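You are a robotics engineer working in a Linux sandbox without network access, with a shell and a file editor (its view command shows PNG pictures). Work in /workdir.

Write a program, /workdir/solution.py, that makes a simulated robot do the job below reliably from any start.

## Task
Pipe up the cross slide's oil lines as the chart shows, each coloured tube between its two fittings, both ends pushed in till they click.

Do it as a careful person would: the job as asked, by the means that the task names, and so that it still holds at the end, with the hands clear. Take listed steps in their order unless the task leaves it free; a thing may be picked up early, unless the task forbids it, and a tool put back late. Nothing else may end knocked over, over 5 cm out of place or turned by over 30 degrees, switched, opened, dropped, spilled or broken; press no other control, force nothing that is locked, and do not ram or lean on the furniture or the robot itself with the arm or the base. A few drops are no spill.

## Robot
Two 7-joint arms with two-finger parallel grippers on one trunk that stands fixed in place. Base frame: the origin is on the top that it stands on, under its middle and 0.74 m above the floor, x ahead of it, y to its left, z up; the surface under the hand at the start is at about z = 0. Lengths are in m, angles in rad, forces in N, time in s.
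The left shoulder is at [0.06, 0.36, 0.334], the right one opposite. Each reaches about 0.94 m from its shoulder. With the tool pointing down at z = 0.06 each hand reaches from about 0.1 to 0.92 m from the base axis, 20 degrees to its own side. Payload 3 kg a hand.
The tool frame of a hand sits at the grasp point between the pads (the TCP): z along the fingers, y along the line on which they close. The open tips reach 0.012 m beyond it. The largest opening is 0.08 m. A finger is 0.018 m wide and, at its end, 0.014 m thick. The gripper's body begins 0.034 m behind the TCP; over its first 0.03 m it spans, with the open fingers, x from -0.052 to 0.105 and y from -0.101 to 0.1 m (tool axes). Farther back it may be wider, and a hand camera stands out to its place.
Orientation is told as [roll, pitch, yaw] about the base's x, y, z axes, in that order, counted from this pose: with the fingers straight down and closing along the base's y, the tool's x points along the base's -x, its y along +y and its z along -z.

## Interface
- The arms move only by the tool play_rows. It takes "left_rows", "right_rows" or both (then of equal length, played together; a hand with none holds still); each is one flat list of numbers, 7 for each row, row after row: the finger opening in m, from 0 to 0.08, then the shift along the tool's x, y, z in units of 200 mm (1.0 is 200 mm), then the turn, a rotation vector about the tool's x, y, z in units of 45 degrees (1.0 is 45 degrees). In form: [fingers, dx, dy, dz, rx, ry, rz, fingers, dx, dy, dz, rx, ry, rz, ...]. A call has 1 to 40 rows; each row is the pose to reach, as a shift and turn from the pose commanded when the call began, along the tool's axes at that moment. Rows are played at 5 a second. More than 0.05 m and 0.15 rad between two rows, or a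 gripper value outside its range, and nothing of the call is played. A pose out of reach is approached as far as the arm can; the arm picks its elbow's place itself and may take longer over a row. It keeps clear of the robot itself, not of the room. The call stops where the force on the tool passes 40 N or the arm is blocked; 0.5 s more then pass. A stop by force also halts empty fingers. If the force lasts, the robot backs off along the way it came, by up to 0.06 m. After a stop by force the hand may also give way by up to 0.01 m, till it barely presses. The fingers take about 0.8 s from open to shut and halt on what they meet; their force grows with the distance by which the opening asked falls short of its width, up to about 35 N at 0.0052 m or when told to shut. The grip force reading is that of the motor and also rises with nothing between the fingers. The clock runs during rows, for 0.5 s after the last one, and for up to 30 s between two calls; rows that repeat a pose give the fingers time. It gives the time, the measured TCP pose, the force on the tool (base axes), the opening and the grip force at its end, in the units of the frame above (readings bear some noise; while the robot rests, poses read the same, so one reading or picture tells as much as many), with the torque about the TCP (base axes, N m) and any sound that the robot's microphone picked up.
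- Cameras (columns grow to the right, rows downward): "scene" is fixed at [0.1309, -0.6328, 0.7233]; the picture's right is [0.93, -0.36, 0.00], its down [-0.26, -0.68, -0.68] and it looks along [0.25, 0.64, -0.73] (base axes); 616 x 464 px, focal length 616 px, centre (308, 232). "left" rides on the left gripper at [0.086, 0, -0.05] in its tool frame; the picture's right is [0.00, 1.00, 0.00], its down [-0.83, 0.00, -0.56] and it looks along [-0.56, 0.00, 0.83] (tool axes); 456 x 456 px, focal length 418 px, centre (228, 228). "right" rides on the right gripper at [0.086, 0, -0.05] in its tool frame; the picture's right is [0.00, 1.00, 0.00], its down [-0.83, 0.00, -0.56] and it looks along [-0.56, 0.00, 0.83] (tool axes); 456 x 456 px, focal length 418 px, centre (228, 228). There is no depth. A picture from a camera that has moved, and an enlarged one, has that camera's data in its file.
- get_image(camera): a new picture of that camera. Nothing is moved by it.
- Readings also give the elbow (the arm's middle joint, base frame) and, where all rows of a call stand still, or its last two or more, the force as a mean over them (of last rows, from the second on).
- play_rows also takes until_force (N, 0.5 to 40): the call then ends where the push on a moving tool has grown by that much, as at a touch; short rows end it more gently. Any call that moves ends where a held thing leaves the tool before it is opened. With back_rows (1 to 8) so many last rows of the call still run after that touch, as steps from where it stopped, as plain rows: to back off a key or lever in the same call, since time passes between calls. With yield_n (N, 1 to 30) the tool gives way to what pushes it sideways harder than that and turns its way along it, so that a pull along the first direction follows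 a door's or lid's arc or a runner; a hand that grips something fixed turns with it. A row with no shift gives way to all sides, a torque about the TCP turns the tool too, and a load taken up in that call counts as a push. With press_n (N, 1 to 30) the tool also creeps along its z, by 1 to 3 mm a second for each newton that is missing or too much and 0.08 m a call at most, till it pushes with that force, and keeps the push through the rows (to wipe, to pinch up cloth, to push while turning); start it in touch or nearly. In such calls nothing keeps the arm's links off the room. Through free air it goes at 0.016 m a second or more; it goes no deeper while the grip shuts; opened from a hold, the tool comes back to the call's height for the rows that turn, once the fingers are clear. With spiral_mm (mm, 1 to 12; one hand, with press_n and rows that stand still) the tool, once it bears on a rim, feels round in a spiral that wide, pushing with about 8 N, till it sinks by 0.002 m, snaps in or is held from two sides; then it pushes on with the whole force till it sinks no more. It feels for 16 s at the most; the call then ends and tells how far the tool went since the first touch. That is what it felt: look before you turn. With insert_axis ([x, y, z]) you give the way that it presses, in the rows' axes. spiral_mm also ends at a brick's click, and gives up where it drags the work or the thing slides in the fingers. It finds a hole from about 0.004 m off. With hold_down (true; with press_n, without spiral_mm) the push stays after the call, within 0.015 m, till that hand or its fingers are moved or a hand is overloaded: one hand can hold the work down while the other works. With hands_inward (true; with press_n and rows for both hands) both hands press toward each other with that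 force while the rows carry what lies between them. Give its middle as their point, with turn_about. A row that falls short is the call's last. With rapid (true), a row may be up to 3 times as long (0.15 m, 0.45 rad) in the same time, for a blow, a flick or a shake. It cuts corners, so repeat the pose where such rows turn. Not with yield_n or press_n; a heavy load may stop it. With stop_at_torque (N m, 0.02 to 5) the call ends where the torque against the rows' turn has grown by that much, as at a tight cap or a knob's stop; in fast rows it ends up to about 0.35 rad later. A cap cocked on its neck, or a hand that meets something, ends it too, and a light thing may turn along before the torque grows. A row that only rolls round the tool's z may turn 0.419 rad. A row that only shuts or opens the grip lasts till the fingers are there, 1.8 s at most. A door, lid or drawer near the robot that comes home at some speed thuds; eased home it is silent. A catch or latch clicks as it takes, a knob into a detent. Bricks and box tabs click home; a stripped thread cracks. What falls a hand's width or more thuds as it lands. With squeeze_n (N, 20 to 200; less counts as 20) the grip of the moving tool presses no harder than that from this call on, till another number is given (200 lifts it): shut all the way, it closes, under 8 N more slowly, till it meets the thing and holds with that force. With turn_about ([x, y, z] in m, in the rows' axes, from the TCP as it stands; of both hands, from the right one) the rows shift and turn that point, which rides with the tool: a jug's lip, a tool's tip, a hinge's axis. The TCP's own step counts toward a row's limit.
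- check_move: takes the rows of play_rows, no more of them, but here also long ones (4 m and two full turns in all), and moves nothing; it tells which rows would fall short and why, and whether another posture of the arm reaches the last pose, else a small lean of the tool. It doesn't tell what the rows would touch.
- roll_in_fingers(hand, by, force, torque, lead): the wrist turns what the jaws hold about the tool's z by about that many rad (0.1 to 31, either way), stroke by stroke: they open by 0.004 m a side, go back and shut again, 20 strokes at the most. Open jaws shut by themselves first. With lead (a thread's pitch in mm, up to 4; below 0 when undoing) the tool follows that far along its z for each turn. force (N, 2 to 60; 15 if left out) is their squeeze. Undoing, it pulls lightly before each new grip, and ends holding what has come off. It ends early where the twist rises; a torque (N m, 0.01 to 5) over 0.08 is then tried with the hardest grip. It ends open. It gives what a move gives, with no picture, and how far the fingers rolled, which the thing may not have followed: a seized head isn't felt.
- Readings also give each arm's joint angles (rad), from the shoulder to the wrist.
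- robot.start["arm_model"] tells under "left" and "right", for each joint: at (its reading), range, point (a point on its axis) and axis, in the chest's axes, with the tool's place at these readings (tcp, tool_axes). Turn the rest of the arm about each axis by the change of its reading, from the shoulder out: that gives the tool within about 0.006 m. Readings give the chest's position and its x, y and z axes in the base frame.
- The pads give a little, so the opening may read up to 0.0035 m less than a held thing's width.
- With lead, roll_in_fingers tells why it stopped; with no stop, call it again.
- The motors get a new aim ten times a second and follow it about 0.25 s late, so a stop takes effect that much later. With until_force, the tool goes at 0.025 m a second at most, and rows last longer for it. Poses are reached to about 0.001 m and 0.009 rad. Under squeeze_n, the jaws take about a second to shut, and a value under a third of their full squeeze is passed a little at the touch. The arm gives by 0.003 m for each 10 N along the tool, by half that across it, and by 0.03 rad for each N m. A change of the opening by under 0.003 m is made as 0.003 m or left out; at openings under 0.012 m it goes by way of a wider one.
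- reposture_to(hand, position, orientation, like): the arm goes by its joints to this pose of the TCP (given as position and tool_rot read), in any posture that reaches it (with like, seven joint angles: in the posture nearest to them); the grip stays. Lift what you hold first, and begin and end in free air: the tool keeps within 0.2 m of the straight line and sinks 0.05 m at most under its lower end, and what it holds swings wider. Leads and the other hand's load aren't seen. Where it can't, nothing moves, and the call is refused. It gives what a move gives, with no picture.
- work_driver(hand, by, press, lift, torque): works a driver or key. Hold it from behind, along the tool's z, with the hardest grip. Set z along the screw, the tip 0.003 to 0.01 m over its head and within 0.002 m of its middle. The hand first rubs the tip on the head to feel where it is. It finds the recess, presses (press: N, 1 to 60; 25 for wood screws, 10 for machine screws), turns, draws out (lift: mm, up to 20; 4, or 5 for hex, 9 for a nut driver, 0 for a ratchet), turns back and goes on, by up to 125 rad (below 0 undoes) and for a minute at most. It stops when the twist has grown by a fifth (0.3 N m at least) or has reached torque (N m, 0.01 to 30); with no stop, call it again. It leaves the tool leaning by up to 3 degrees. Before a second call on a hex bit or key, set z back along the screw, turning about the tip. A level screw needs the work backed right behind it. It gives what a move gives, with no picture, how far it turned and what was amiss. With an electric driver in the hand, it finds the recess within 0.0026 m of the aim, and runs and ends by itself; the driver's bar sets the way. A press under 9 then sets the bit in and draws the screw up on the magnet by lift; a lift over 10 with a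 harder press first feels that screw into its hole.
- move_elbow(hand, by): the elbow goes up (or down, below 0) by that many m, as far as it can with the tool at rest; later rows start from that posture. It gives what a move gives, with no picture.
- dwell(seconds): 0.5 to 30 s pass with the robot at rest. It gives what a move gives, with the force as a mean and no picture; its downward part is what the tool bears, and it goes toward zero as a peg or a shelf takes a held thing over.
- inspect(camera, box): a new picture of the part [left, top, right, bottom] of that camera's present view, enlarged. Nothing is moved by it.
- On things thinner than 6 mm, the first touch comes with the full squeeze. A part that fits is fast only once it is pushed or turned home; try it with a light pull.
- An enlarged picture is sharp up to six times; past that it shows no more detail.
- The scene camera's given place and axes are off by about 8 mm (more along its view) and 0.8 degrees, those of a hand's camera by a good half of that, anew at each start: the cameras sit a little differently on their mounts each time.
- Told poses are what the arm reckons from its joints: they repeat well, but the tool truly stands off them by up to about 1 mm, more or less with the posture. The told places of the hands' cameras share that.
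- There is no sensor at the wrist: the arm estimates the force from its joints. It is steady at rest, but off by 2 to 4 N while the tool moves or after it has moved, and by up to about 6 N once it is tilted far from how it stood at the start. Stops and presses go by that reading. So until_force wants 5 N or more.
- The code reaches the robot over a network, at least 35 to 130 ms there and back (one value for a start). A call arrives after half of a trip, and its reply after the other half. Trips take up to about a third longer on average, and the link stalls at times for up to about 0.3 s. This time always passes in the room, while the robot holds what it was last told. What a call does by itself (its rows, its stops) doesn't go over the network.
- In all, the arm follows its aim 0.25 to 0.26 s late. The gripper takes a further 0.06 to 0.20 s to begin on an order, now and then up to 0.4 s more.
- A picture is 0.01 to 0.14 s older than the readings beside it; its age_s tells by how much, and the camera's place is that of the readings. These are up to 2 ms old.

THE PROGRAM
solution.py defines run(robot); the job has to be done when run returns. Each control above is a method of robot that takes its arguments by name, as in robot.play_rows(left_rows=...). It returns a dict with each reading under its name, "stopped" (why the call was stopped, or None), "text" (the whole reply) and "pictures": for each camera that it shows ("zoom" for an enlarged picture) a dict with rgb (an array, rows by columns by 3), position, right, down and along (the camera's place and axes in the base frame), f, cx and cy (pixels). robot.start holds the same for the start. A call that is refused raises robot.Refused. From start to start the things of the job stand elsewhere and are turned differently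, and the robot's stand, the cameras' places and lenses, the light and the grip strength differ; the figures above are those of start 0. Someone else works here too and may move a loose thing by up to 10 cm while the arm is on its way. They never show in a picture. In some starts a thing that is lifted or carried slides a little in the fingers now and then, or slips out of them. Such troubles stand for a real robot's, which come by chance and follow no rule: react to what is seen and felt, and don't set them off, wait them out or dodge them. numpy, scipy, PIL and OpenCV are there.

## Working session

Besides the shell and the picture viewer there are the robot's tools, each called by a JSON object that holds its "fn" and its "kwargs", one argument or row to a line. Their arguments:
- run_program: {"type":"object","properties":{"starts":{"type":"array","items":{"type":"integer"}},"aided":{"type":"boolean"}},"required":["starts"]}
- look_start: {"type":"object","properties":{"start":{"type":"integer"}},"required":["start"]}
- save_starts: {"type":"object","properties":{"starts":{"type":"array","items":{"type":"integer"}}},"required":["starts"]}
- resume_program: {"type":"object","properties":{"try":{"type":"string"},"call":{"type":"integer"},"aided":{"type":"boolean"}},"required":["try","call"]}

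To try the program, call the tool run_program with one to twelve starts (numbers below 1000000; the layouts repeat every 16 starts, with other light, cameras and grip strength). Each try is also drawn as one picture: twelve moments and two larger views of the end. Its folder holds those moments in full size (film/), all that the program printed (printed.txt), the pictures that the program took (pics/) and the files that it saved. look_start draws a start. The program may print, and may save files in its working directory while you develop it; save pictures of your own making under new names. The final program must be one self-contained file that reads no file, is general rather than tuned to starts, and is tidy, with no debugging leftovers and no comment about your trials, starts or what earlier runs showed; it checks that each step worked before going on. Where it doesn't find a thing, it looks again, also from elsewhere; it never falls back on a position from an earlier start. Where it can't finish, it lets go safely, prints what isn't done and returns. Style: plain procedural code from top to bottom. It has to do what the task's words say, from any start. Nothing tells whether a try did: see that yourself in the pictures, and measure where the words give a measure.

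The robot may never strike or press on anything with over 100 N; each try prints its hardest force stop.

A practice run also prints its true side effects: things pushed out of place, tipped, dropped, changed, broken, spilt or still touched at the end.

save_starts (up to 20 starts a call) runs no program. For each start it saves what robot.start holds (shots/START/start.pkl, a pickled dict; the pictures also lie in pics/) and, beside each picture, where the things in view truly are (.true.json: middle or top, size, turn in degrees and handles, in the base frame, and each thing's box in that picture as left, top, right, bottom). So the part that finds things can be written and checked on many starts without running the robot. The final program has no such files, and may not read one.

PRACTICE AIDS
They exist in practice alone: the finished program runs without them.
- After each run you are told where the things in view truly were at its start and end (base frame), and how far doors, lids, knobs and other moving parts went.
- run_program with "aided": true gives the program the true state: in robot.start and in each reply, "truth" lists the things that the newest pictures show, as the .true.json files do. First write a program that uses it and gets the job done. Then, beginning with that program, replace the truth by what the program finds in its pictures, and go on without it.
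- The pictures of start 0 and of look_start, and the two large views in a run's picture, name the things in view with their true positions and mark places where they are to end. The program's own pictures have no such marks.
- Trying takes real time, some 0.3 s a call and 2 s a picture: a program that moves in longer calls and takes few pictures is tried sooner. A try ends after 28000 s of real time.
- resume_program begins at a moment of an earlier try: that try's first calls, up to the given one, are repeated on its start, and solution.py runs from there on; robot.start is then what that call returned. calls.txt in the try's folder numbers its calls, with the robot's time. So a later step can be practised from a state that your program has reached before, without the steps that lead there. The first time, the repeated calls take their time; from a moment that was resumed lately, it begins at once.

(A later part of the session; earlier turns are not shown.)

{"fn": "run_program", "kwargs": {
  "starts": [53,58,59,62,60,52,55,57,48,49,51,63]
}}

```text
start 53: the program ran to its end; ended at 1350 s after 679 calls; force stops 0; side effects: none; picture: runs/030_start53/film.png
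truly, at the start (base frame, m): red oil tube middle [0.307, -0.16, 0.003]; red tube end middle [0.198, -0.157, 0.006], turned -78.0 degrees; red tube end middle [0.208, -0.206, 0.006], turned -78.0 degrees; yellow oil tube middle [0.327, 0.222, 0.003]; yellow tube end middle [0.226, 0.238, 0.006], turned -98.0 degrees; yellow tube end middle [0.219, 0.188, 0.006], turned -98.0 degrees; green oil tube middle [0.297, -0.234, 0.003]; green tube end middle [0.19, -0.265, 0.006], turned -55.0 degrees; green tube end middle [0.219, -0.306, 0.006], turned -55.0 degrees; white oil tube middle [0.495, 0.454, 0.003]; white tube end middle [0.399, 0.505, 0.006], turned -105.0 degrees; white tube end middle [0.386, 0.457, 0.006], turned -105.0 degrees; orange oil tube middle [0.372, 0.359, 0.003]; orange tube end middle [0.295, 0.437, 0.006], turned -122.0 degrees; orange tube end middle [0.269, 0.394, 0.006], turned -122.0 degrees; black oil tube middle [0.426, -0.141, 0.003]
truly, at the end (base frame, m): red oil tube middle [0.353, 0.121, 0.077]; red tube end middle [0.427, 0.185, 0.05], turned -161.0 degrees; red tube end middle [0.319, 0.15, 0.044], turned 121.0 degrees; yellow oil tube middle [0.403, 0.031, 0.079]; yellow tube end middle [0.494, 0.037, 0.058], turned 179.0 degrees; yellow tube end middle [0.319, 0.11, 0.044], turned -58.0 degrees; green oil tube middle [0.344, 0.029, 0.068]; green tube end middle [0.431, 0.079, 0.058], turned 161.0 degrees; green tube end middle [0.319, 0.07, 0.044], turned 31.0 degrees; white oil tube middle [0.403, -0.015, 0.071]; white tube end middle [0.319, 0.03, 0.044], turned -123.0 degrees; white tube end middle [0.431, -0.005, 0.058], turned 89.0 degrees; orange oil tube middle [0.408, -0.02, 0.066]; orange tube end middle [0.319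, -0.01, 0.044], turned -123.0 degrees; orange tube end middle [0.431, -0.089, 0.058], turned 121.0 degrees; black oil tube middle [0.422, -0.007, 0.07]
b5+141 bSCREW+202 y1+276 yWAY+343 rOUT-385 rOUT-416 rOUT+490 rIN-561 rIN-655 rIN+718pop check IN:0.09/3.0; rIN+803 g2-837 g2+936 gGIB+1015 o4-1051 o4+1126 oSTOP+1186 w3+1255 wNUT+1318 check; All six lines are piped up.

start 58: the program ran to its end; ended at 939 s after 502 calls; force stops 0; side effects: none; picture: runs/030_start58/film.png
truly, at the start (base frame, m): red oil tube middle [0.462, -0.258, 0.003]; red tube end middle [0.353, -0.249, 0.006], turned -81.0 degrees; red tube end middle [0.361, -0.298, 0.006], turned -81.0 degrees; yellow oil tube middle [0.427, 0.253, 0.003]; yellow tube end middle [0.367, 0.217, 0.006], turned -98.0 degrees; yellow tube end middle [0.361, 0.168, 0.006], turned -98.0 degrees; green oil tube middle [0.416, -0.326, 0.003]; green tube end middle [0.305, -0.345, 0.006], turned -57.0 degrees; green tube end middle [0.332, -0.387, 0.006], turned -57.0 degrees; white oil tube middle [0.354, 0.413, 0.003]; white tube end middle [0.245, 0.416, 0.006], turned -79.0 degrees; white tube end middle [0.255, 0.367, 0.006], turned -79.0 degrees; orange oil tube middle [0.481, 0.389, 0.003]; orange tube end middle [0.377, 0.423, 0.006], turned -95.0 degrees; orange tube end middle [0.373, 0.373, 0.006], turned -95.0 degrees; black oil tube middle [0.409, -0.146, 0.003]
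truly, at the end (base frame, m): red oil tube middle [0.342, 0.181, 0.053]; red tube end middle [0.426, 0.185, 0.05], turned -20.0 degrees; red tube end middle [0.319, 0.149, 0.045], turned -147.0 degrees; yellow oil tube middle [0.377, 0.042, 0.059]; yellow tube end middle [0.319, 0.109, 0.044], turned -124.0 degrees; yellow tube end middle [0.494, 0.037, 0.058], turned 0.0 degrees; green oil tube middle [0.39, 0.018, 0.098]; green tube end middle [0.431, 0.079, 0.058], turned -179.0 degrees; green tube end middle [0.319, 0.07, 0.044], turned -57.0 degrees; white oil tube middle [0.4, 0.059, 0.075]; white tube end middle [0.319, 0.03, 0.044], turned -123.0 degrees; white tube end middle [0.431, -0.005, 0.058], turned 87.0 degrees; orange oil tube middle [0.414, -0.005, 0.089]; orange tube end middle [0.319, -0.01, 0.044], turned -123.0 degrees; orange tube end middle [0.431, -0.089, 0.058], turned 61.0 degrees; black oil tube middle [0.416, -0.001, 0.083]
y1+133 yWAY+205 b5+277 bSCREW+336 o4+401 oSTOP+462 rOUT+535 rIN+596 w3-635 w3+727 wNUT+787 g2+856 gGIB+914 check; All six lines are piped up.

start 59: the program ran to its end; ended at 1384 s after 681 calls; force stops 1, the hardest at 62 N; side effects: none; picture: runs/030_start59/film.png
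truly, at the start (base frame, m): red oil tube middle [0.51, -0.26, 0.003]; red tube end middle [0.435, -0.179, 0.006], turned -94.0 degrees; red tube end middle [0.431, -0.229, 0.006], turned -94.0 degrees; yellow oil tube middle [0.3, 0.183, 0.011]; yellow tube end middle [0.23, 0.264, 0.006], turned -126.0 degrees; yellow tube end middle [0.2, 0.224, 0.006], turned -126.0 degrees; green oil tube middle [0.454, -0.385, 0.003]; green tube end middle [0.366, -0.321, 0.006], turned -113.0 degrees; green tube end middle [0.346, -0.367, 0.006], turned -113.0 degrees; white oil tube middle [0.355, 0.398, 0.003]; white tube end middle [0.267, 0.463, 0.006], turned -114.0 degrees; white tube end middle [0.247, 0.417, 0.006], turned -114.0 degrees; orange oil tube middle [0.475, 0.285, 0.003]; orange tube end middle [0.373, 0.323, 0.006], turned -97.0 degrees; orange tube end middle [0.367, 0.273, 0.006], turned -97.0 degrees; black oil tube middle [0.308, -0.182, 0.003]
truly, at the end (base frame, m): red oil tube middle [0.387, 0.125, 0.062]; red tube end middle [0.427, 0.185, 0.05], turned 22.0 degrees; red tube end middle [0.319, 0.15, 0.044], turned -91.0 degrees; yellow oil tube middle [0.422, 0.12, 0.066]; yellow tube end middle [0.494, 0.037, 0.058], turned -120.0 degrees; yellow tube end middle [0.32, 0.11, 0.044], turned 112.0 degrees; green oil tube middle [0.388, 0.129, 0.077]; green tube end middle [0.319, 0.07, 0.044], turned -123.0 degrees; green tube end middle [0.431, 0.079, 0.058], turned -32.0 degrees; white oil tube middle [0.362, -0.051, 0.088]; white tube end middle [0.431, -0.005, 0.058], turned 121.0 degrees; white tube end middle [0.319, 0.03, 0.044], turned -123.0 degrees; orange oil tube middle [0.406, -0.015, 0.077]; orange tube end middle [0.431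, -0.089, 0.058], turned 95.0 degrees; orange tube end middle [0.319, -0.01, 0.044], turned -123.0 degrees; black oil tube middle [0.405, 0.005, 0.075]
y1-108 y1+188 yWAY+251 b5+319 bSCREW+380 o4+448 oSTOP-562 oSTOP+636 rOUT-752 rOUT+824 rIN-894 rIN-924 rIN-961 rIN+1034 w3-1068 w3+1144 wNUT+1219 g2+1291 gGIB+1353 check; All six lines are piped up.

start 62: the program ran to its end; ended at 1376 s after 678 calls; force stops 1, the hardest at 40 N; side effects: none; picture: runs/030_start62/film.png
truly, at the start (base frame, m): red oil tube middle [0.518, -0.14, 0.003]; red tube end middle [0.427, -0.08, 0.006], turned -110.0 degrees; red tube end middle [0.41, -0.127, 0.006], turned -110.0 degrees; yellow oil tube middle [0.365, 0.397, 0.003]; yellow tube end middle [0.255, 0.421, 0.006], turned -88.0 degrees; yellow tube end middle [0.263, 0.369, 0.006], turned -96.0 degrees; green oil tube middle [0.305, -0.276, 0.003]; white oil tube middle [0.483, 0.606, 0.003]; white tube end middle [0.377, 0.58, 0.006], turned -63.0 degrees; white tube end middle [0.4, 0.535, 0.006], turned -63.0 degrees; orange oil tube middle [0.439, 0.4, 0.004]; orange tube end middle [0.336, 0.443, 0.007], turned -108.0 degrees; orange tube end middle [0.332, 0.393, 0.006], turned -99.0 degrees; black oil tube middle [0.37, -0.06, 0.003]; oil line chart middle [0.649, 0.111, 0.133], turned -84.0 degrees
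truly, at the end (base frame, m): red oil tube middle [0.376, 0.312, 0.05]; red tube end middle [0.427, 0.285, 0.05], turned 161.0 degrees; red tube end middle [0.319, 0.25, 0.044], turned -178.0 degrees; yellow oil tube middle [0.388, 0.128, 0.099]; yellow tube end middle [0.494, 0.137, 0.058], turned 149.0 degrees; yellow tube end middle [0.319, 0.209, 0.044], turned -124.0 degrees; green oil tube middle [0.374, 0.118, 0.119]; green tube end middle [0.431, 0.179, 0.058], turned 121.0 degrees; green tube end middle [0.319, 0.17, 0.044], turned -123.0 degrees; white oil tube middle [0.406, 0.155, 0.067]; white tube end middle [0.319, 0.13, 0.044], turned -123.0 degrees; white tube end middle [0.431, 0.095, 0.058], turned 0.0 degrees; orange oil tube middle [0.352, -0.007, 0.087]; orange tube end middle [0.431, 0.011, 0.058], turned 120.0 degrees; orange tube end middle [0.319, 0.09, 0.044], turned -123.0 degrees; black oil tube middle [0.426, 0.013, 0.074]
b5+138 bSCREW+211 o4+280 oSTOP+357 y1-387 y1-410 y1-426 y1-458 y1+536 yWAY+599 rOUT-667 rOUT-726 rOUT+801 rIN-911 rIN-951 rIN+1018 w3+1091 wNUT+1152 g2-1197 g2+1282 gGIB+1345 check; All six lines are piped up.

start 60: the program ran to its end; ended at 1038 s after 534 calls; force stops 0; side effects: none; picture: runs/030_start60/film.png
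truly, at the start (base frame, m): red oil tube middle [0.437, -0.232, 0.003]; red tube end middle [0.358, -0.156, 0.006], turned -120.0 degrees; red tube end middle [0.333, -0.2, 0.006], turned -120.0 degrees; yellow oil tube middle [0.386, 0.393, 0.003]; yellow tube end middle [0.277, 0.361, 0.006], turned -63.0 degrees; yellow tube end middle [0.31, 0.322, 0.006], turned -66.0 degrees; green oil tube middle [0.301, -0.257, 0.003]; white oil tube middle [0.294, 0.51, 0.003]; white tube end middle [0.208, 0.557, 0.006], turned -123.0 degrees; white tube end middle [0.18, 0.516, 0.006], turned -123.0 degrees; orange oil tube middle [0.4, 0.436, 0.004]; orange tube end middle [0.302, 0.48, 0.006], turned -102.0 degrees; orange tube end middle [0.292, 0.445, 0.006], turned -104.0 degrees; black oil tube middle [0.469, -0.084, 0.003]; black tube end middle [0.368, -0.043, 0.006], turned -99.0 degrees; black tube end middle [0.36, -0.092, 0.006], turned -99.0 degrees
truly, at the end (base frame, m): red oil tube middle [0.345, 0.288, 0.048]; red tube end middle [0.427, 0.285, 0.05], turned -19.0 degrees; red tube end middle [0.319, 0.25, 0.044], turned -143.0 degrees; yellow oil tube middle [0.42, 0.22, 0.087]; yellow tube end middle [0.319, 0.21, 0.044], turned 16.0 degrees; yellow tube end middle [0.494, 0.138, 0.059], turned 61.0 degrees; green oil tube middle [0.391, 0.231, 0.092]; green tube end middle [0.319, 0.17, 0.044], turned -122.0 degrees; green tube end middle [0.431, 0.179, 0.058], turned 120.0 degrees; white oil tube middle [0.4, 0.156, 0.067]; white tube end middle [0.319, 0.13, 0.044], turned -121.0 degrees; white tube end middle [0.431, 0.094, 0.058], turned 61.0 degrees; orange oil tube middle [0.414, 0.094, 0.075]; orange tube end middle [0.319, 0.09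, 0.044], turned -123.0 degrees; orange tube end middle [0.431, 0.011, 0.058], turned -1.0 degrees; black oil tube middle [0.41, -0.009, 0.078]
y1+143 yWAY+209 b5+274 bSCREW+371 o4+440 oSTOP+502 rOUT+577 rIN+641 w3-680 w3+755 wNUT+817 g2-854 g2+932 gGIB+1010 check; All six lines are piped up.

start 52: the program ran to its end; ended at 1131 s after 574 calls; force stops 0; side effects: none; picture: runs/030_start52/film.png
truly, at the start (base frame, m): red oil tube middle [0.31, -0.266, 0.003]; red tube end middle [0.205, -0.293, 0.006], turned -62.0 degrees; red tube end middle [0.228, -0.337, 0.006], turned -62.0 degrees; yellow oil tube middle [0.301, 0.218, 0.003]; yellow tube end middle [0.2, 0.258, 0.006], turned -98.0 degrees; yellow tube end middle [0.192, 0.208, 0.006], turned -98.0 degrees; green oil tube middle [0.385, -0.398, 0.003]; green tube end middle [0.283, -0.437, 0.006], turned -56.0 degrees; green tube end middle [0.31, -0.478, 0.006], turned -56.0 degrees; white oil tube middle [0.482, 0.353, 0.003]; white tube end middle [0.374, 0.366, 0.006], turned -84.0 degrees; white tube end middle [0.378, 0.316, 0.006], turned -84.0 degrees; orange oil tube middle [0.285, 0.349, 0.003]; orange tube end middle [0.176, 0.35, 0.006], turned -78.0 degrees; orange tube end middle [0.187, 0.302, 0.006], turned -78.0 degrees; black oil tube middle [0.378, -0.191, 0.003]
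truly, at the end (base frame, m): red oil tube middle [0.314, 0.081, 0.076]; red tube end middle [0.269, 0.099, 0.045], turned 120.0 degrees; red tube end middle [0.377, 0.135, 0.05], turned -18.0 degrees; yellow oil tube middle [0.347, -0.018, 0.068]; yellow tube end middle [0.445, -0.013, 0.058], turned 137.0 degrees; yellow tube end middle [0.269, 0.06, 0.044], turned -56.0 degrees; green oil tube middle [0.344, 0.073, 0.074]; green tube end middle [0.381, 0.029, 0.058], turned -94.0 degrees; green tube end middle [0.269, 0.02, 0.044], turned -56.0 degrees; white oil tube middle [0.326, -0.102, 0.069]; white tube end middle [0.381, -0.055, 0.058], turned 119.0 degrees; white tube end middle [0.269, -0.02, 0.044], turned -123.0 degrees; orange oil tube middle [0.341, -0.124, 0.068]; orange tube end middle [0.38, -0.139, 0.059], turned -62.0 degrees; orange tube end middle [0.269, -0.061, 0.044], turned -122.0 degrees; black oil tube middle [0.36, -0.13, 0.063]
b5-91 b5+158 bSCREW+217 y1-257 y1+325 yWAY+422 w3+492 wNUT+569 rOUT-601 rOUT+674 rIN+736 o4-774 o4+850 oSTOP-883 oSTOP+955 g2+1025 gGIB+1102 check; All six lines are piped up.

start 55: the program ran to its end; ended at 1013 s after 522 calls; force stops 0; side effects: none; picture: runs/030_start55/film.png
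truly, at the start (base frame, m): red oil tube middle [0.318, -0.159, 0.003]; red tube end middle [0.228, -0.098, 0.006], turned -111.0 degrees; red tube end middle [0.21, -0.144, 0.006], turned -111.0 degrees; yellow oil tube middle [0.538, 0.347, 0.003]; yellow tube end middle [0.429, 0.342, 0.006], turned -74.0 degrees; yellow tube end middle [0.442, 0.294, 0.006], turned -74.0 degrees; green oil tube middle [0.422, -0.377, 0.003]; green tube end middle [0.346, -0.299, 0.006], turned -123.0 degrees; green tube end middle [0.319, -0.341, 0.006], turned -123.0 degrees; white oil tube middle [0.474, 0.482, 0.003]; white tube end middle [0.377, 0.532, 0.006], turned -104.0 degrees; white tube end middle [0.365, 0.483, 0.006], turned -104.0 degrees; orange oil tube middle [0.289, 0.366, 0.003]; orange tube end middle [0.183, 0.338, 0.006], turned -62.0 degrees; orange tube end middle [0.207, 0.294, 0.006], turned -62.0 degrees; black oil tube middle [0.425, -0.126, 0.003]
truly, at the end (base frame, m): red oil tube middle [0.345, 0.232, 0.05]; red tube end middle [0.427, 0.235, 0.05], turned -20.0 degrees; red tube end middle [0.319, 0.199, 0.044], turned -120.0 degrees; yellow oil tube middle [0.431, 0.167, 0.097]; yellow tube end middle [0.319, 0.16, 0.044], turned -123.0 degrees; yellow tube end middle [0.494, 0.087, 0.058], turned -59.0 degrees; green oil tube middle [0.384, 0.182, 0.09]; green tube end middle [0.319, 0.12, 0.044], turned -123.0 degrees; green tube end middle [0.431, 0.129, 0.058], turned -29.0 degrees; white oil tube middle [0.399, 0.117, 0.1]; white tube end middle [0.319, 0.08, 0.044], turned -122.0 degrees; white tube end middle [0.431, 0.045, 0.058], turned 0.0 degrees; orange oil tube middle [0.354, -0.049, 0.05]; orange tube end middle [0.431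, -0.039, 0.058], turned 91.0 degrees; orange tube end middle [0.319, 0.04, 0.044], turned -124.0 degrees; black oil tube middle [0.411, -0.059, 0.078]
o4-118 o4+193 oSTOP+270 rOUT+340 rIN+401 b5+481 bSCREW+552 y1-586 y1+655 yWAY+718 g2+792 gGIB+854 w3+922 wNUT+984 check; All six lines are piped up.

start 57: the program ran to its end; ended at 1492 s after 763 calls; force stops 0; side effects: none; picture: runs/030_start57/film.png
truly, at the start (base frame, m): red oil tube middle [0.325, -0.285, 0.003]; red tube end middle [0.22, -0.258, 0.006], turned -91.0 degrees; red tube end middle [0.219, -0.308, 0.006], turned -91.0 degrees; yellow oil tube middle [0.464, 0.252, 0.003]; yellow tube end middle [0.38, 0.321, 0.006], turned -116.0 degrees; yellow tube end middle [0.357, 0.276, 0.006], turned -116.0 degrees; green oil tube middle [0.437, -0.318, 0.003]; green tube end middle [0.33, -0.341, 0.006], turned -71.0 degrees; green tube end middle [0.35, -0.385, 0.006], turned -65.0 degrees; white oil tube middle [0.45, 0.469, 0.003]; white tube end middle [0.34, 0.47, 0.006], turned -77.0 degrees; white tube end middle [0.352, 0.421, 0.006], turned -77.0 degrees; orange oil tube middle [0.309, 0.315, 0.003]; orange tube end middle [0.214, 0.291, 0.006], turned -80.0 degrees; orange tube end middle [0.223, 0.241, 0.006], turned -80.0 degrees; black oil tube middle [0.415, -0.193, 0.003]
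truly, at the end (base frame, m): red oil tube middle [0.353, 0.153, 0.085]; red tube end middle [0.377, 0.185, 0.05], turned 100.0 degrees; red tube end middle [0.269, 0.149, 0.045], turned -34.0 degrees; yellow oil tube middle [0.375, 0.111, 0.077]; yellow tube end middle [0.269, 0.11, 0.044], turned -123.0 degrees; yellow tube end middle [0.444, 0.037, 0.058], turned 29.0 degrees; green oil tube middle [0.344, 0.098, 0.088]; green tube end middle [0.269, 0.07, 0.044], turned -123.0 degrees; green tube end middle [0.381, 0.079, 0.058], turned -149.0 degrees; white oil tube middle [0.35, 0.07, 0.084]; white tube end middle [0.269, 0.03, 0.044], turned -123.0 degrees; white tube end middle [0.381, -0.005, 0.058], turned 0.0 degrees; orange oil tube middle [0.287, -0.065, 0.063]; orange tube end middle [0.269, -0.01, 0.044], turned -92.0 degrees; orange tube end middle [0.381, -0.089, 0.058], turned 30.0 degrees; black oil tube middle [0.365, -0.085, 0.067]
o4-103 o4-126 o4-163 o4-205 o4+284 oSTOP+345 b5+460 bSCREW+522 y1+587 yWAY-643 yWAY-669 yWAY+743 rOUT-784 rOUT-819 rOUT+904 rIN-917 rIN-930 rIN-998 rIN-1016 rIN-1029 rIN-1064 rIN+1126 w3+1194 wNUT+1252 g2+1331 gGIB-1386 gGIB+1464 check; All six lines are piped up.

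start 48: the program ran to its end; ended at 2189 s after 1111 calls; force stops 0; side effects: none; picture: runs/030_start48/film.png
truly, at the start (base frame, m): red oil tube middle [0.247, -0.193, 0.005]; red tube end middle [0.163, -0.126, 0.006], turned -120.0 degrees; red tube end middle [0.139, -0.17, 0.006], turned -120.0 degrees; yellow oil tube middle [0.295, 0.268, 0.006]; yellow tube end middle [0.227, 0.252, 0.009], turned -110.0 degrees; yellow tube end middle [0.192, 0.226, 0.006], turned -122.0 degrees; green oil tube middle [0.353, -0.232, 0.003]; green tube end middle [0.244, -0.24, 0.006], turned -72.0 degrees; green tube end middle [0.259, -0.288, 0.006], turned -72.0 degrees; white oil tube middle [0.368, 0.597, 0.003]; white tube end middle [0.262, 0.57, 0.006], turned -63.0 degrees; white tube end middle [0.285, 0.526, 0.006], turned -63.0 degrees; orange oil tube middle [0.295, 0.324, 0.003]; orange tube end middle [0.196, 0.371, 0.006], turned -102.0 degrees; orange tube end middle [0.186, 0.322, 0.006], turned -102.0 degrees; black oil tube middle [0.25, -0.069, 0.003]
truly, at the end (base frame, m): red oil tube middle [0.325, 0.154, 0.064]; red tube end middle [0.269, 0.2, 0.044], turned 1.0 degrees; red tube end middle [0.376, 0.235, 0.05], turned 19.0 degrees; yellow oil tube middle [0.348, 0.096, 0.059]; yellow tube end middle [0.269, 0.16, 0.044], turned -123.0 degrees; yellow tube end middle [0.444, 0.087, 0.058], turned 121.0 degrees; green oil tube middle [0.313, 0.182, 0.077]; green tube end middle [0.27, 0.119, 0.044], turned -58.0 degrees; green tube end middle [0.381, 0.129, 0.058], turned -91.0 degrees; white oil tube middle [0.346, 0.115, 0.073]; white tube end middle [0.269, 0.08, 0.045], turned -121.0 degrees;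 white tube end middle [0.381, 0.045, 0.058], turned -1.0 degrees; orange oil tube middle [0.304, -0.054, 0.063]; orange tube end middle [0.381, -0.039, 0.058], turned 144.0 degrees; orange tube end middle [0.269, 0.04, 0.044], turned -123.0 degrees; black oil tube middle [0.348, -0.05, 0.079]
y1-107 y1+189 yWAY-209 yWAY-238 yWAY-267 yWAY-298 yWAY-387 yWAY-454 yWAY-472 yWAY-499 yWAY-529 yWAY-567 yWAY+646 b5-652 b5-693 b5-714 b5-742 b5-768 b5-794 b5-838 b5-874 b5-927 b5-950 b5-976 b5-1002 b5-1028 b5-1072 o4-1082 o4-1116 o4+1186 oSTOP+1260 rOUT+1348 rIN-1376 rIN+1439 g2-1472 g2-1504 g2-1536 g2-1559 g2+1633 gGIB-1662 gGIB-1701 gGIB+1768 w3+1841 wNUT+1900 check; b5-1956 b5-1981 b5-2022 b5+2093 bSCREW+2161 check; All six lines are piped up.

start 49: the program ran to its end; ended at 1199 s after 597 calls; force stops 0; side effects: none; picture: runs/030_start49/film.png
truly, at the start (base frame, m): red oil tube middle [0.299, -0.317, 0.003]; red tube end middle [0.229, -0.233, 0.006], turned -127.0 degrees; red tube end middle [0.199, -0.272, 0.006], turned -127.0 degrees; yellow oil tube middle [0.398, 0.352, 0.004]; yellow tube end middle [0.306, 0.29, 0.006], turned -46.0 degrees; yellow tube end middle [0.347, 0.256, 0.006], turned -43.0 degrees; green oil tube middle [0.508, -0.331, 0.003]; green tube end middle [0.405, -0.368, 0.006], turned -57.0 degrees; green tube end middle [0.432, -0.41, 0.006], turned -57.0 degrees; white oil tube middle [0.284, 0.483, 0.003]; orange oil tube middle [0.431, 0.377, 0.004]; orange tube end middle [0.323, 0.4, 0.006], turned -89.0 degrees; orange tube end middle [0.325, 0.351, 0.006], turned -87.0 degrees; black oil tube middle [0.312, -0.125, 0.003]; black tube end middle [0.2, -0.138, 0.006], turned -59.0 degrees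; black tube end middle [0.225, -0.181, 0.006], turned -59.0 degrees
truly, at the end (base frame, m): red oil tube middle [0.343, 0.211, 0.062]; red tube end middle [0.427, 0.186, 0.051], turned -160.0 degrees; red tube end middle [0.318, 0.15, 0.044], turned 118.0 degrees; yellow oil tube middle [0.432, 0.083, 0.074]; yellow tube end middle [0.494, 0.037, 0.058], turned -121.0 degrees; yellow tube end middle [0.319, 0.11, 0.044], turned -122.0 degrees; green oil tube middle [0.388, 0.022, 0.07]; green tube end middle [0.431, 0.08, 0.058], turned -180.0 degrees; green tube end middle [0.319, 0.07, 0.044], turned -57.0 degrees; white oil tube middle [0.361, -0.049, 0.094]; white tube end middle [0.431, -0.005, 0.058], turned 120.0 degrees; white tube end middle [0.319, 0.03, 0.044], turned -123.0 degrees; orange oil tube middle [0.413, -0.005, 0.071]; orange tube end middle [0.319, -0.01, 0.044], turned -123.0 degrees; orange tube end middle [0.431, -0.089, 0.058], turned 0.0 degrees; black oil tube middle [0.389, -0.091, 0.071]
b5+158 bSCREW+238 y1+311 yWAY+374 rOUT-418 rOUT+503 rIN-618 rIN-652 rIN+712 o4+785 oSTOP+845 g2+915 gGIB+977 w3-1015 w3+1092 wNUT+1170 check; All six lines are piped up.

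start 51: the program ran to its end; ended at 972 s after 520 calls; force stops 0; side effects: none; picture: runs/030_start51/film.png
truly, at the start (base frame, m): red oil tube middle [0.348, -0.144, 0.007]; red tube end middle [0.243, -0.152, 0.006], turned -73.0 degrees; red tube end middle [0.258, -0.2, 0.006], turned -73.0 degrees; yellow oil tube middle [0.319, 0.293, 0.003]; green oil tube middle [0.363, -0.409, 0.003]; green tube end middle [0.258, -0.378, 0.006], turned -94.0 degrees; green tube end middle [0.255, -0.428, 0.006], turned -94.0 degrees; white oil tube middle [0.495, 0.466, 0.003]; white tube end middle [0.387, 0.486, 0.006], turned -88.0 degrees; white tube end middle [0.389, 0.436, 0.006], turned -88.0 degrees; orange oil tube middle [0.537, 0.401, 0.003]; orange tube end middle [0.429, 0.387, 0.006], turned -70.0 degrees; orange tube end middle [0.446, 0.34, 0.006], turned -70.0 degrees; black oil tube middle [0.437, -0.219, 0.003]; black tube end middle [0.352, -0.15, 0.006], turned -117.0 degrees; black tube end middle [0.33, -0.195, 0.006], turned -117.0 degrees
truly, at the end (base frame, m): red oil tube middle [0.343, 0.181, 0.051]; red tube end middle [0.427, 0.185, 0.05], turned -19.0 degrees; red tube end middle [0.318, 0.15, 0.044], turned -121.0 degrees; yellow oil tube middle [0.387, 0.02, 0.084]; yellow tube end middle [0.494, 0.037, 0.058], turned -180.0 degrees; yellow tube end middle [0.319, 0.11, 0.044], turned -124.0 degrees; green oil tube middle [0.387, 0.017, 0.087]; green tube end middle [0.431, 0.079, 0.058], turned 146.0 degrees; green tube end middle [0.319, 0.07, 0.044], turned -57.0 degrees; white oil tube middle [0.403, 0.065, 0.085]; white tube end middle [0.319, 0.03, 0.044], turned -122.0 degrees; white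 tube end middle [0.431, -0.005, 0.058], turned 0.0 degrees; orange oil tube middle [0.414, -0.013, 0.084]; orange tube end middle [0.319, -0.01, 0.044], turned -123.0 degrees; orange tube end middle [0.431, -0.089, 0.058], turned 87.0 degrees; black oil tube middle [0.415, -0.003, 0.07]
b5+140 bSCREW+199 rOUT-222 rOUT+291 rIN+352 y1-391 y1+460 yWAY+522 o4+588 oSTOP+648 g2-686 g2+760 gGIB+818 w3+887 wNUT+944 check; All six lines are piped up.

start 63: the program ran to its end; ended at 1729 s after 896 calls; force stops 2, the hardest at 52 N; side effects: none; picture: runs/030_start63/film.png
truly, at the start (base frame, m): red oil tube middle [0.305, -0.152, 0.004]; red tube end middle [0.198, -0.128, 0.006], turned -90.0 degrees; red tube end middle [0.201, -0.178, 0.006], turned -88.0 degrees; yellow oil tube middle [0.474, 0.363, 0.003]; yellow tube end middle [0.386, 0.426, 0.006], turned -115.0 degrees; yellow tube end middle [0.365, 0.381, 0.006], turned -115.0 degrees; green oil tube middle [0.327, -0.208, 0.004]; green tube end middle [0.221, -0.222, 0.006], turned -70.0 degrees; green tube end middle [0.233, -0.268, 0.006], turned -68.0 degrees; white oil tube middle [0.477, 0.515, 0.003]; white tube end middle [0.4, 0.592, 0.006], turned -122.0 degrees; white tube end middle [0.374, 0.549, 0.006], turned -122.0 degrees; orange oil tube middle [0.335, 0.317, 0.006]; orange tube end middle [0.252, 0.383, 0.006], turned -118.0 degrees; orange tube end middle [0.229, 0.338, 0.006], turned -118.0 degrees; black oil tube middle [0.465, -0.068, 0.003]
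truly, at the end (base frame, m): red oil tube middle [0.388, 0.25, 0.071]; red tube end middle [0.319, 0.25, 0.044], turned -146.0 degrees; red tube end middle [0.427, 0.285, 0.05], turned 70.0 degrees; yellow oil tube middle [0.428, 0.216, 0.068]; yellow tube end middle [0.319, 0.21, 0.044], turned -123.0 degrees; yellow tube end middle [0.494, 0.137, 0.058], turned 23.0 degrees; green oil tube middle [0.367, 0.23, 0.09]; green tube end middle [0.431, 0.179, 0.058], turned -14.0 degrees; green tube end middle [0.319, 0.17, 0.044], turned 16.0 degrees; white oil tube middle [0.397, 0.167, 0.094]; white tube end middle [0.319, 0.13, 0.044], turned -123.0 degrees; white tube end middle [0.431, 0.095, 0.058], turned 62.0 degrees; orange oil tube middle [0.345, 0.035, 0.071]; orange tube end middle [0.319, 0.09, 0.044], turned 31.0 degrees; orange tube end middle [0.431, 0.011, 0.058], turned 153.0 degrees; black oil tube middle [0.415, 0.1, 0.07]
b5+142 bSCREW+203 y1+270 yWAY+332 o4-364 o4+433 oSTOP-457 oSTOP-473pop check 4:0.12/3.5; o4-507 o4-524 o4-529 o4-534 o4-539 o4-544 o4-550 o4-555 o4-560 o4-565 rOUT-695 rOUT-772 rOUT-850 rOUT-870 rOUT-899 rOUT-982 rOUT-1063 rOUT-1094 rOUT+1163 rIN-1199 rIN+1260 g2+1327 gGIB+1401 w3+1471 wNUT+1534 check; o4+1632 oSTOP+1699 check; All six lines are piped up.
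```

```bash
cd /workdir/dev; cat lg.sh; for s in 59 62 63; do echo == $s; grep -n -v "stops so far" ../runs/030_start$s/log.txt | tail -3 | cut -c1-260; grep -n "force\|Force" ../runs/030_start$s/log.txt | cut -c1-330; done; grep -il "thud" ../runs/030_*/log.txt
```

```text
#!/bin/bash
# compact log view: drops uneventful moves unless a third argument is given
python3 - "$@" <<'P'
import sys,re
w=int(sys.argv[2]) if len(sys.argv)>2 else 200
for l in open(sys.argv[1]+'/log.txt'):
    m=re.search(r' miss (\[[^\]]*\])',l)
    if m and len(sys.argv)<4:
        e=eval(m.group(1));F=eval(re.search(r' F (\[[^\]]*\])',l).group(1))
        if max(map(abs,e[:3]))<6 and max(map(abs,e[3:]))<50 and 'heard' not in l and 'stopped' not in l and max(map(abs,F))<8: continue
    if ' scene ' in l and len(sys.argv)<4: continue
    l=re.sub(r'(\.[0-9]{3})[0-9]+',r'\1',l.strip()).replace(', ',',').replace('0.','.').replace('np.float64','').replace('the force on the tool changed by as much as until_force','UF')
    print(l[:w])
P
== 59
609:[619 1349] left fingers 0.07 0.0695 0.0 [0.6, -3.2, -0.1]
612:[622 1353] scene seated [] [0.432, 0.0798, 0.2302, -0.002]
618:[679 1373] CHECK 1:0.54/0.0 WAY:0.54/0.0 5:0.55/1.0 SCREW:0.52/0.0 4:0.48/0.0 STOP:0.38/0.0 OUT:0.34/0.0 IN:0.53/-0.5 3:0.56/0.0 NUT:0.61/0.0 2:0.53/-0.5 GIB:0.45/0.0
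89:[80 175] right to [0.3186, 0.1109, 0.062, 0.9076, 0.0] miss [0, 0, 2, 5, -2, -2] q [0.33, 0.59, 0.69, 2.21, -0.72, 0.57, 0.65] F [1.5, 0.5, -1.4] w 0.0112 stopped in row 7 (right hand): the force on the tool changed by as much as was asked; the  
213:[206 435] right to [0.3179, -0.0091, 0.062, 1.0, 0.0] miss [1, 0, 2, -3, 1, -3] q [0.28, 0.33, 0.56, 2.57, -0.55, 0.34, 0.34] F [2.9, 1.5, -0.5] w 0.0112 stopped in row 7 (right hand): the force on the tool changed by as much as was asked; the  
242:[238 508] right to [0.4295, -0.0888, 0.076, 0.0, 0.0] miss [0, 0, 6, 5, 1, 0] q [-0.16, 0.35, 0.7, 2.5, -0.56, 0.43, 1.03] F [1.6, 1.1, 0.2] w 0.0127 stopped in row 5 (right hand): the force on the tool changed by as much as was asked; the  
246:[244 525] right to [0.4295, -0.0888, 0.076, 0.0, 0.0] miss [-1, 0, 3, -3, 2, 0] q [-0.13, 0.35, 0.68, 2.5, -0.55, 0.42, 1.03] F [1.3, -0.7, -0.6] w 0.0127 stopped in row 6 (right hand): the force on the tool changed by as much as was asked; the  
250:[250 540] right to [0.4295, -0.0888, 0.076, 0.0, 0.0] miss [0, 0, 3, 0, 0, -2] q [-0.11, 0.35, 0.66, 2.5, -0.54, 0.42, 1.02] F [2.4, 0.8, -2.3] w 0.0127 stopped in row 6 (right hand): the force on the tool changed by as much as was asked; the  
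317:[319 693] left to [0.42, 0.1878, 0.0667, -0.35, -0.3491] miss [0, 0, 3, -3, 3, -2] q [-1.19, -0.71, 1.99, 2.66, 1.94, 0.46, -1.25] F [0.2, -2.6, -1.0] w 0.0112 stopped in row 6 (left hand): the force on the tool changed by as much as was asked; the c 
321:[325 709] left to [0.42, 0.1878, 0.0667, -0.35, -0.3491] miss [-1, 0, 3, -2, -2, 2] q [-1.18, -0.73, 1.99, 2.66, 1.96, 0.47, -1.25] F [-2.5, -3.1, 1.2] w 0.0112 stopped in row 7 (left hand): the force on the tool changed by as much as was asked; the c 
325:[331 727] left to [0.42, 0.1878, 0.0667, -0.35, -0.3491] miss [0, 0, 2, 1, -2, 0] q [-1.18, -0.73, 1.99, 2.66, 1.96, 0.48, -1.25] F [-1.7, -1.2, -0.8] w 0.0112 stopped in row 7 (left hand): the force on the tool changed by as much as was asked; the c 
397:[402 882] right to [0.42, 0.1827, 0.0667, 0.35, -0.3491] miss [1, 0, 5, 5, 0, 2] q [0.61, 0.68, 0.38, 1.92, -1.04, 0.48, 1.44] F [1.3, -0.3, -2.1] w 0.0112 stopped in row 7 (right hand): the force on the tool changed by as much as was asked; the  
414:[419 920] left to [0.3841, -0.0116, 0.0134, -3.1756, 0.0] miss [0, -1, 5, -2, 2, -5] q [0.57, 0.51, 0.22, 2.36, -0.38, 0.3, -2.04] F [0.5, -1.4, 4.8] w 0.0321 stopped in row 9 (left hand): the force on the tool changed by as much as was asked; the c 
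426:[431 942] left to [0.3699, -0.0267, 0.0134, -0.1396, 0.0] miss [0, -1, 4, -1, 0, 0] q [0.62, 0.52, 0.22, 2.35, -0.37, 0.3, 1.03] F [-1.6, -1.8, 3.6] w 0.0256 stopped in row 8 (left hand): the force on the tool changed by as much as was asked; the c 
432:[436 956] left to [0.194, 0.1004, 0.0154, -2.7925, 0.0] miss [0, 0, 7, 2, 3, 0] q [1.14, 0.26, -0.12, 2.98, -0.3, -0.1, -1.47] F [1.0, -1.2, 0.7] w 0.0108 stopped in row 5 (left hand): the force on the tool changed by as much as was asked; the c ['stops so far: 1, the hardest at 62 N']
459:[465 1022] left to [0.3189, 0.1509, 0.062, 0.0, 0.0] miss [0, 1, 2, 1, 2, 2] q [-0.23, 0.16, 0.74, 2.88, -0.62, 0.18, 1.12] F [0.5, -1.8, -0.2] w 0.0127 stopped in row 7 (left hand): the force on the tool changed by as much as was asked; the c ['stops so far: 1, the hardest at 62 N']
512:[518 1132] right to [0.3182, 0.0309, 0.062, 1.0, 0.0] miss [1, 0, 4, 5, 2, 5] q [0.31, 0.4, 0.59, 2.46, -0.56, 0.4, 0.38] F [3.4, 0.2, -0.9] w 0.0112 stopped in row 7 (right hand): the force on the tool changed by as much as was asked; the  ['stops so far: 1, the hardest at 62 N']
== 62
613:[616 1340] left fingers 0.07 0.0695 0.1 [-0.3, 0.4, -0.1]
616:[619 1345] scene seated [] [0.4307, 0.1793, 0.2276, 0.005]
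622:[676 1363] CHECK 5:0.50/0.0 SCREW:0.49/0.0 4:0.48/0.0 STOP:0.52/0.0 1:0.44/0.0 WAY:0.45/-0.5 OUT:0.52/0.0 IN:0.52/-0.5 3:0.55/0.0 NUT:0.59/0.0 2:0.55/0.0 GIB:0.60/0.0
69:[58 126] right to [0.3188, 0.0496, 0.062, 1.0, 0.0] miss [0, 0, 4, 0, 0, 2] q [0.7, 0.36, 0.27, 2.43, -0.25, 0.37, 0.19] F [0.2, -3.5, 1.6] w 0.011 stopped in row 6 (right hand): the force on the tool changed by as much as was asked; the  
132:[124 268] right to [0.319, 0.0896, 0.062, 1.0, 0.0] miss [0, 1, 7, 0, 0, 5] q [0.73, 0.42, 0.29, 2.31, -0.27, 0.44, 0.24] F [0.1, 1.6, 2.1] w 0.011 stopped in row 5 (right hand): the force on the tool changed by as much as was asked; the  
180:[174 380] right to [0.2698, 0.3763, 0.0153, -0.1745, 0.25] miss [0, 1, 5, 1, 3, 2] q [1.18, 1.18, 0.11, 1.0, 0.18, 1.01, 1.3] F [-0.6, 0.0, 2.3] w 0.0258 stopped in row 8 (right hand): the force on the tool changed by as much as was asked; the  
194:[187 405] left to [0.2822, 0.4054, 0.0153, -0.0698, 0.25] miss [0, 1, 11, -1, 3, 0] q [-0.52, 0.15, 0.19, 3.02, -0.55, 0.24, 0.15] F [0.2, -1.5, 2.4] w 0.0262 stopped in row 5 (left hand): the force on the tool changed by as much as was asked; the c 
206:[198 422] left to [0.2816, 0.3769, 0.0158, -0.1745, 0.35] miss [0, 0, 11, 1, 4, 2] q [-0.94, 0.22, 0.7, 2.96, -0.69, 0.44, 0.29] F [0.0, -1.6, 1.5] w 0.0258 stopped in row 5 (left hand): the force on the tool changed by as much as was asked; the c 
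255:[247 524] right to [0.3197, 0.2096, 0.062, 1.0, 0.0] miss [0, 1, 5, 5, -5, 2] q [0.78, 0.67, 0.38, 1.9, -0.39, 0.64, 0.39] F [0.8, 4.0, 1.1] w 0.011 stopped in row 7 (right hand): the force on the tool changed by as much as was asked; the  
284:[277 586] left to [0.4943, 0.1355, 0.076, 0.0, 0.0] miss [0, 1, 3, 7, 2, -7] q [0.19, 0.33, 0.26, 2.43, -0.19, 0.4, 0.62] F [1.0, -0.2, 1.7] w 0.0125 stopped in row 7 (left hand): the force on the tool changed by as much as was asked; the c 
370:[363 788] left to [0.4211, 0.2865, 0.0667, -0.35, -0.3491] miss [0, 0, 4, 3, 2, 0] q [0.48, 0.23, -0.11, 2.58, 2.41, 0.02, -2.38] F [1.6, -0.2, 1.0] w 0.011 stopped in row 7 (left hand): the force on the tool changed by as much as was asked; the c 
398:[393 852] right to [0.32, 0.2496, 0.062, 0.0, 0.0] miss [0, 0, 3, 2, 2, -3] q [1.21, 0.72, -0.05, 1.74, 0.05, 0.69, 1.14] F [0.9, -1.6, 3.0] w 0.0123 stopped in row 7 (right hand): the force on the tool changed by as much as was asked; the  
402:[399 869] right to [0.32, 0.2496, 0.062, 0.0, 0.0] miss [0, 0, 3, 2, 0, 0] q [1.2, 0.71, -0.04, 1.75, 0.04, 0.68, 1.14] F [0.8, 1.0, 3.0] w 0.0123 stopped in row 7 (right hand): the force on the tool changed by as much as was asked; the  
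406:[405 888] right to [0.32, 0.2496, 0.062, 0.0, 0.0] miss [0, 0, 4, 2, 2, 0] q [1.19, 0.71, -0.02, 1.74, 0.03, 0.68, 1.15] F [0.1, -0.2, 2.5] w 0.0123 stopped in row 7 (right hand): the force on the tool changed by as much as was asked; the  
427:[426 935] left to [0.3768, 0.4669, 0.0134, -2.8614, 0.0] miss [0, 0, 3, 0, 2, 2] q [-0.3, 0.31, 0.03, 2.86, 0.22, -0.03, -3.36] F [-0.1, -0.4, 3.8] w 0.0319 stopped in row 8 (left hand): the force on the tool changed by as much as was asked; the c 
460:[460 1010] PRESS IN -2.8 ['the right : [0.0, -0.0003, -0.0069]', 'heard: snap', 'stops so far: 1, the hardest at 40 N', 'stopped in row 5 (right hand): the force on the tool passed '] [-0.2, 0.3, -0.9] 0.011
494:[494 1079] right to [0.3193, 0.1296, 0.062, 1.0, 0.0] miss [-1, 0, 4, -5, 0, 2] q [-1.21, -0.7, 2.32, 2.14, 0.86, 0.67, -0.48] F [-0.7, -0.9, 2.7] w 0.011 stopped in row 6 (right hand): the force on the tool changed by as much as was asked; the  ['stops so far: 1, the hardest at 40 N']
580:[582 1270] right to [0.3195, 0.1696, 0.062, 1.0, 0.0] miss [0, 1, 4, -3, 0, 3] q [-1.2, -0.8, 2.3, 2.0, 0.89, 0.77, -0.45] F [-0.8, -0.6, 2.5] w 0.011 stopped in row 7 (right hand): the force on the tool changed by as much as was asked; the  ['stops so far: 1, the hardest at 40 N']
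== 63
795:[834 1695] right fingers 0.07 0.0697 0.1 [-0.6, 2.2, 0.9]
798:[837 1699] scene seated [] [0.4314, 0.0116, 0.2305, -0.0]
804:[894 1718] CHECK 5:0.54/0.5 SCREW:0.62/0.0 1:0.49/-0.5 WAY:0.49/0.0 OUT:0.40/0.0 IN:0.46/-0.5 2:0.54/-0.5 GIB:0.53/0.0 3:0.49/0.0 NUT:0.60/0.0 4:0.43/0.0 STOP:0.49/0.0
100:[91 190] left to [0.4939, 0.0531, 0.076, 0.0, 0.0] miss [0, 0, 4, 3, 0, -3] q [0.4, 0.4, 0.2, 2.28, -0.17, 0.47, 0.73] F [-0.1, -0.6, 1.5] w 0.0112 stopped in row 7 (left hand): the force on the tool changed by as much as was asked; the c 
214:[204 421] right to [0.3189, 0.09, 0.062, 1.0, 0.0] miss [0, -1, 3, 0, 0, -2] q [0.4, 0.5, 0.59, 2.29, -0.6, 0.5, 0.47] F [-0.3, 0.5, 1.5] w 0.0127 stopped in row 7 (right hand): the force on the tool changed by as much as was asked; the  
337:[325 606] right to [0.4, -0.58, 0.38, 0.0, 0.5985] miss [-52, 229, 62, 752, -636, 0] q [0.13, -0.9, -0.08, 2.55, -0.04, 1.46, -0.67] F [-7.5, 25.9, 4.8] w 0.0764 stopped in row 12 (left hand): the force on the tool passed its limit at 52 N (the reading ['stops so far: 1, the hardest at 52 N']
338:[326 607] right repostured [0.11, -0.83, -0.09, 2.5, -0.06, 1.49, -0.65] [0.3568, -0.3644, 0.4414, 0.7087, 0.014, 0.019] stopped (right hand): the force on the tool passed its limit at 52 N (the readings are from after the stop); the commanded pose is now the measured one
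350:[340 645] left to [0.4197, 0.2876, 0.0667, -0.35, -0.3491] miss [0, 0, 7, 2, 0, 2] q [0.78, 0.22, -0.38, 2.63, 2.26, 0.07, -2.18] F [-1.1, 0.3, 0.3] w 0.0108 stopped in row 5 (left hand): the force on the tool changed by as much as was asked; the c ['stops so far: 2, the hardest at 52 N']
354:[346 660] left to [0.4197, 0.2876, 0.0667, -0.35, -0.3491] miss [0, 0, 7, -3, 2, 0] q [0.77, 0.22, -0.36, 2.63, 2.25, 0.07, -2.17] F [-1.7, 0.2, 0.3] w 0.011 stopped in row 4 (left hand): the force on the tool changed by as much as was asked; the c ['stops so far: 2, the hardest at 52 N']
434:[426 866] right to [0.3955, -0.1873, 0.0134, 1.4312, 0.0] miss [1, 0, 12, -5, 3, -9] q [0.1, 0.34, 0.22, 2.7, -0.69, 0.13, -0.44] F [-0.3, 0.2, 4.5] w 0.0258 stopped in row 6 (right hand): the force on the tool changed by as much as was asked; the  ['stops so far: 2, the hardest at 52 N']
474:[468 977] left to [0.4299, -0.245, 0.0154, -4.3982, 0.0] miss [1, -1, 12, 2, 0, 2] q [0.37, 1.21, 0.9, 1.41, -1.03, 1.02, -2.9] F [-1.1, 0.3, 0.1] w 0.0125 stopped in row 4 (left hand): the force on the tool changed by as much as was asked; the c ['stops so far: 2, the hardest at 52 N']
547:[540 1150] left to [0.4197, 0.2876, 0.0667, -0.35, -0.3491] miss [-1, 0, 6, 3, -2, 0] q [0.39, 0.22, -0.04, 2.58, 2.48, 0.01, -2.47] F [-2.6, -3.0, 1.8] w 0.0125 stopped in row 6 (left hand): the force on the tool changed by as much as was asked; the c ['stops so far: 2, the hardest at 52 N']
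628:[621 1315] left to [0.3188, 0.17, 0.062, 0.2665, 0.0] miss [0, 0, 2, 2, 5, -2] q [-0.97, -0.45, 1.92, 2.83, 1.25, 0.45, 0.03] F [0.9, 0.5, 0.6] w 0.0112 stopped in row 7 (left hand): the force on the tool changed by as much as was asked; the c ['stops so far: 2, the hardest at 52 N']
657:[651 1380] left to [0.4308, 0.1791, 0.076, 0.0, 0.0] miss [0, 0, 2, 4, 0, 2] q [-0.52, 0.3, 0.84, 2.64, -0.66, 0.37, 0.93] F [-0.3, 0.2, -0.4] w 0.0127 stopped in row 7 (left hand): the force on the tool changed by as much as was asked; the c ['stops so far: 2, the hardest at 52 N']
720:[715 1522] left to [0.4309, 0.0951, 0.076, 0.0, 0.0] miss [0, 0, 2, -2, 5, 2] q [0.16, 0.29, 0.4, 2.53, -0.31, 0.37, 0.84] F [-1.1, 1.3, 2.2] w 0.0112 stopped in row 7 (left hand): the force on the tool changed by as much as was asked; the c ['stops so far: 2, the hardest at 52 N']
762:[799 1620] left to [0.3189, 0.09, 0.062, 0.5417, 0.0] miss [1, 0, 3, 6, -5, -5] q [-0.91, -0.59, 1.97, 2.68, 1.24, 0.56, 0.5] F [-1.6, -2.6, -0.8] w 0.0112 stopped in row 7 (left hand): the force on the tool changed by as much as was asked; the c ['stops so far: 2, the hardest at 52 N']
../runs/030_start49/log.txt
../runs/030_start62/log.txt
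```

```bash
cd /workdir/dev; python att.py 030_start48 030_start63 | cut -c1-260
```

```text
Traceback (most recent call last):
  File "/workdir/dev/att.py", line 4, in <module>
    L=open(d+'/log.txt').read().split('\n'); A=[]
      ~~~~^^^^^^^^^^^^^^
FileNotFoundError: [Errno 2] No such file or directory: '030_start48/log.txt'
```

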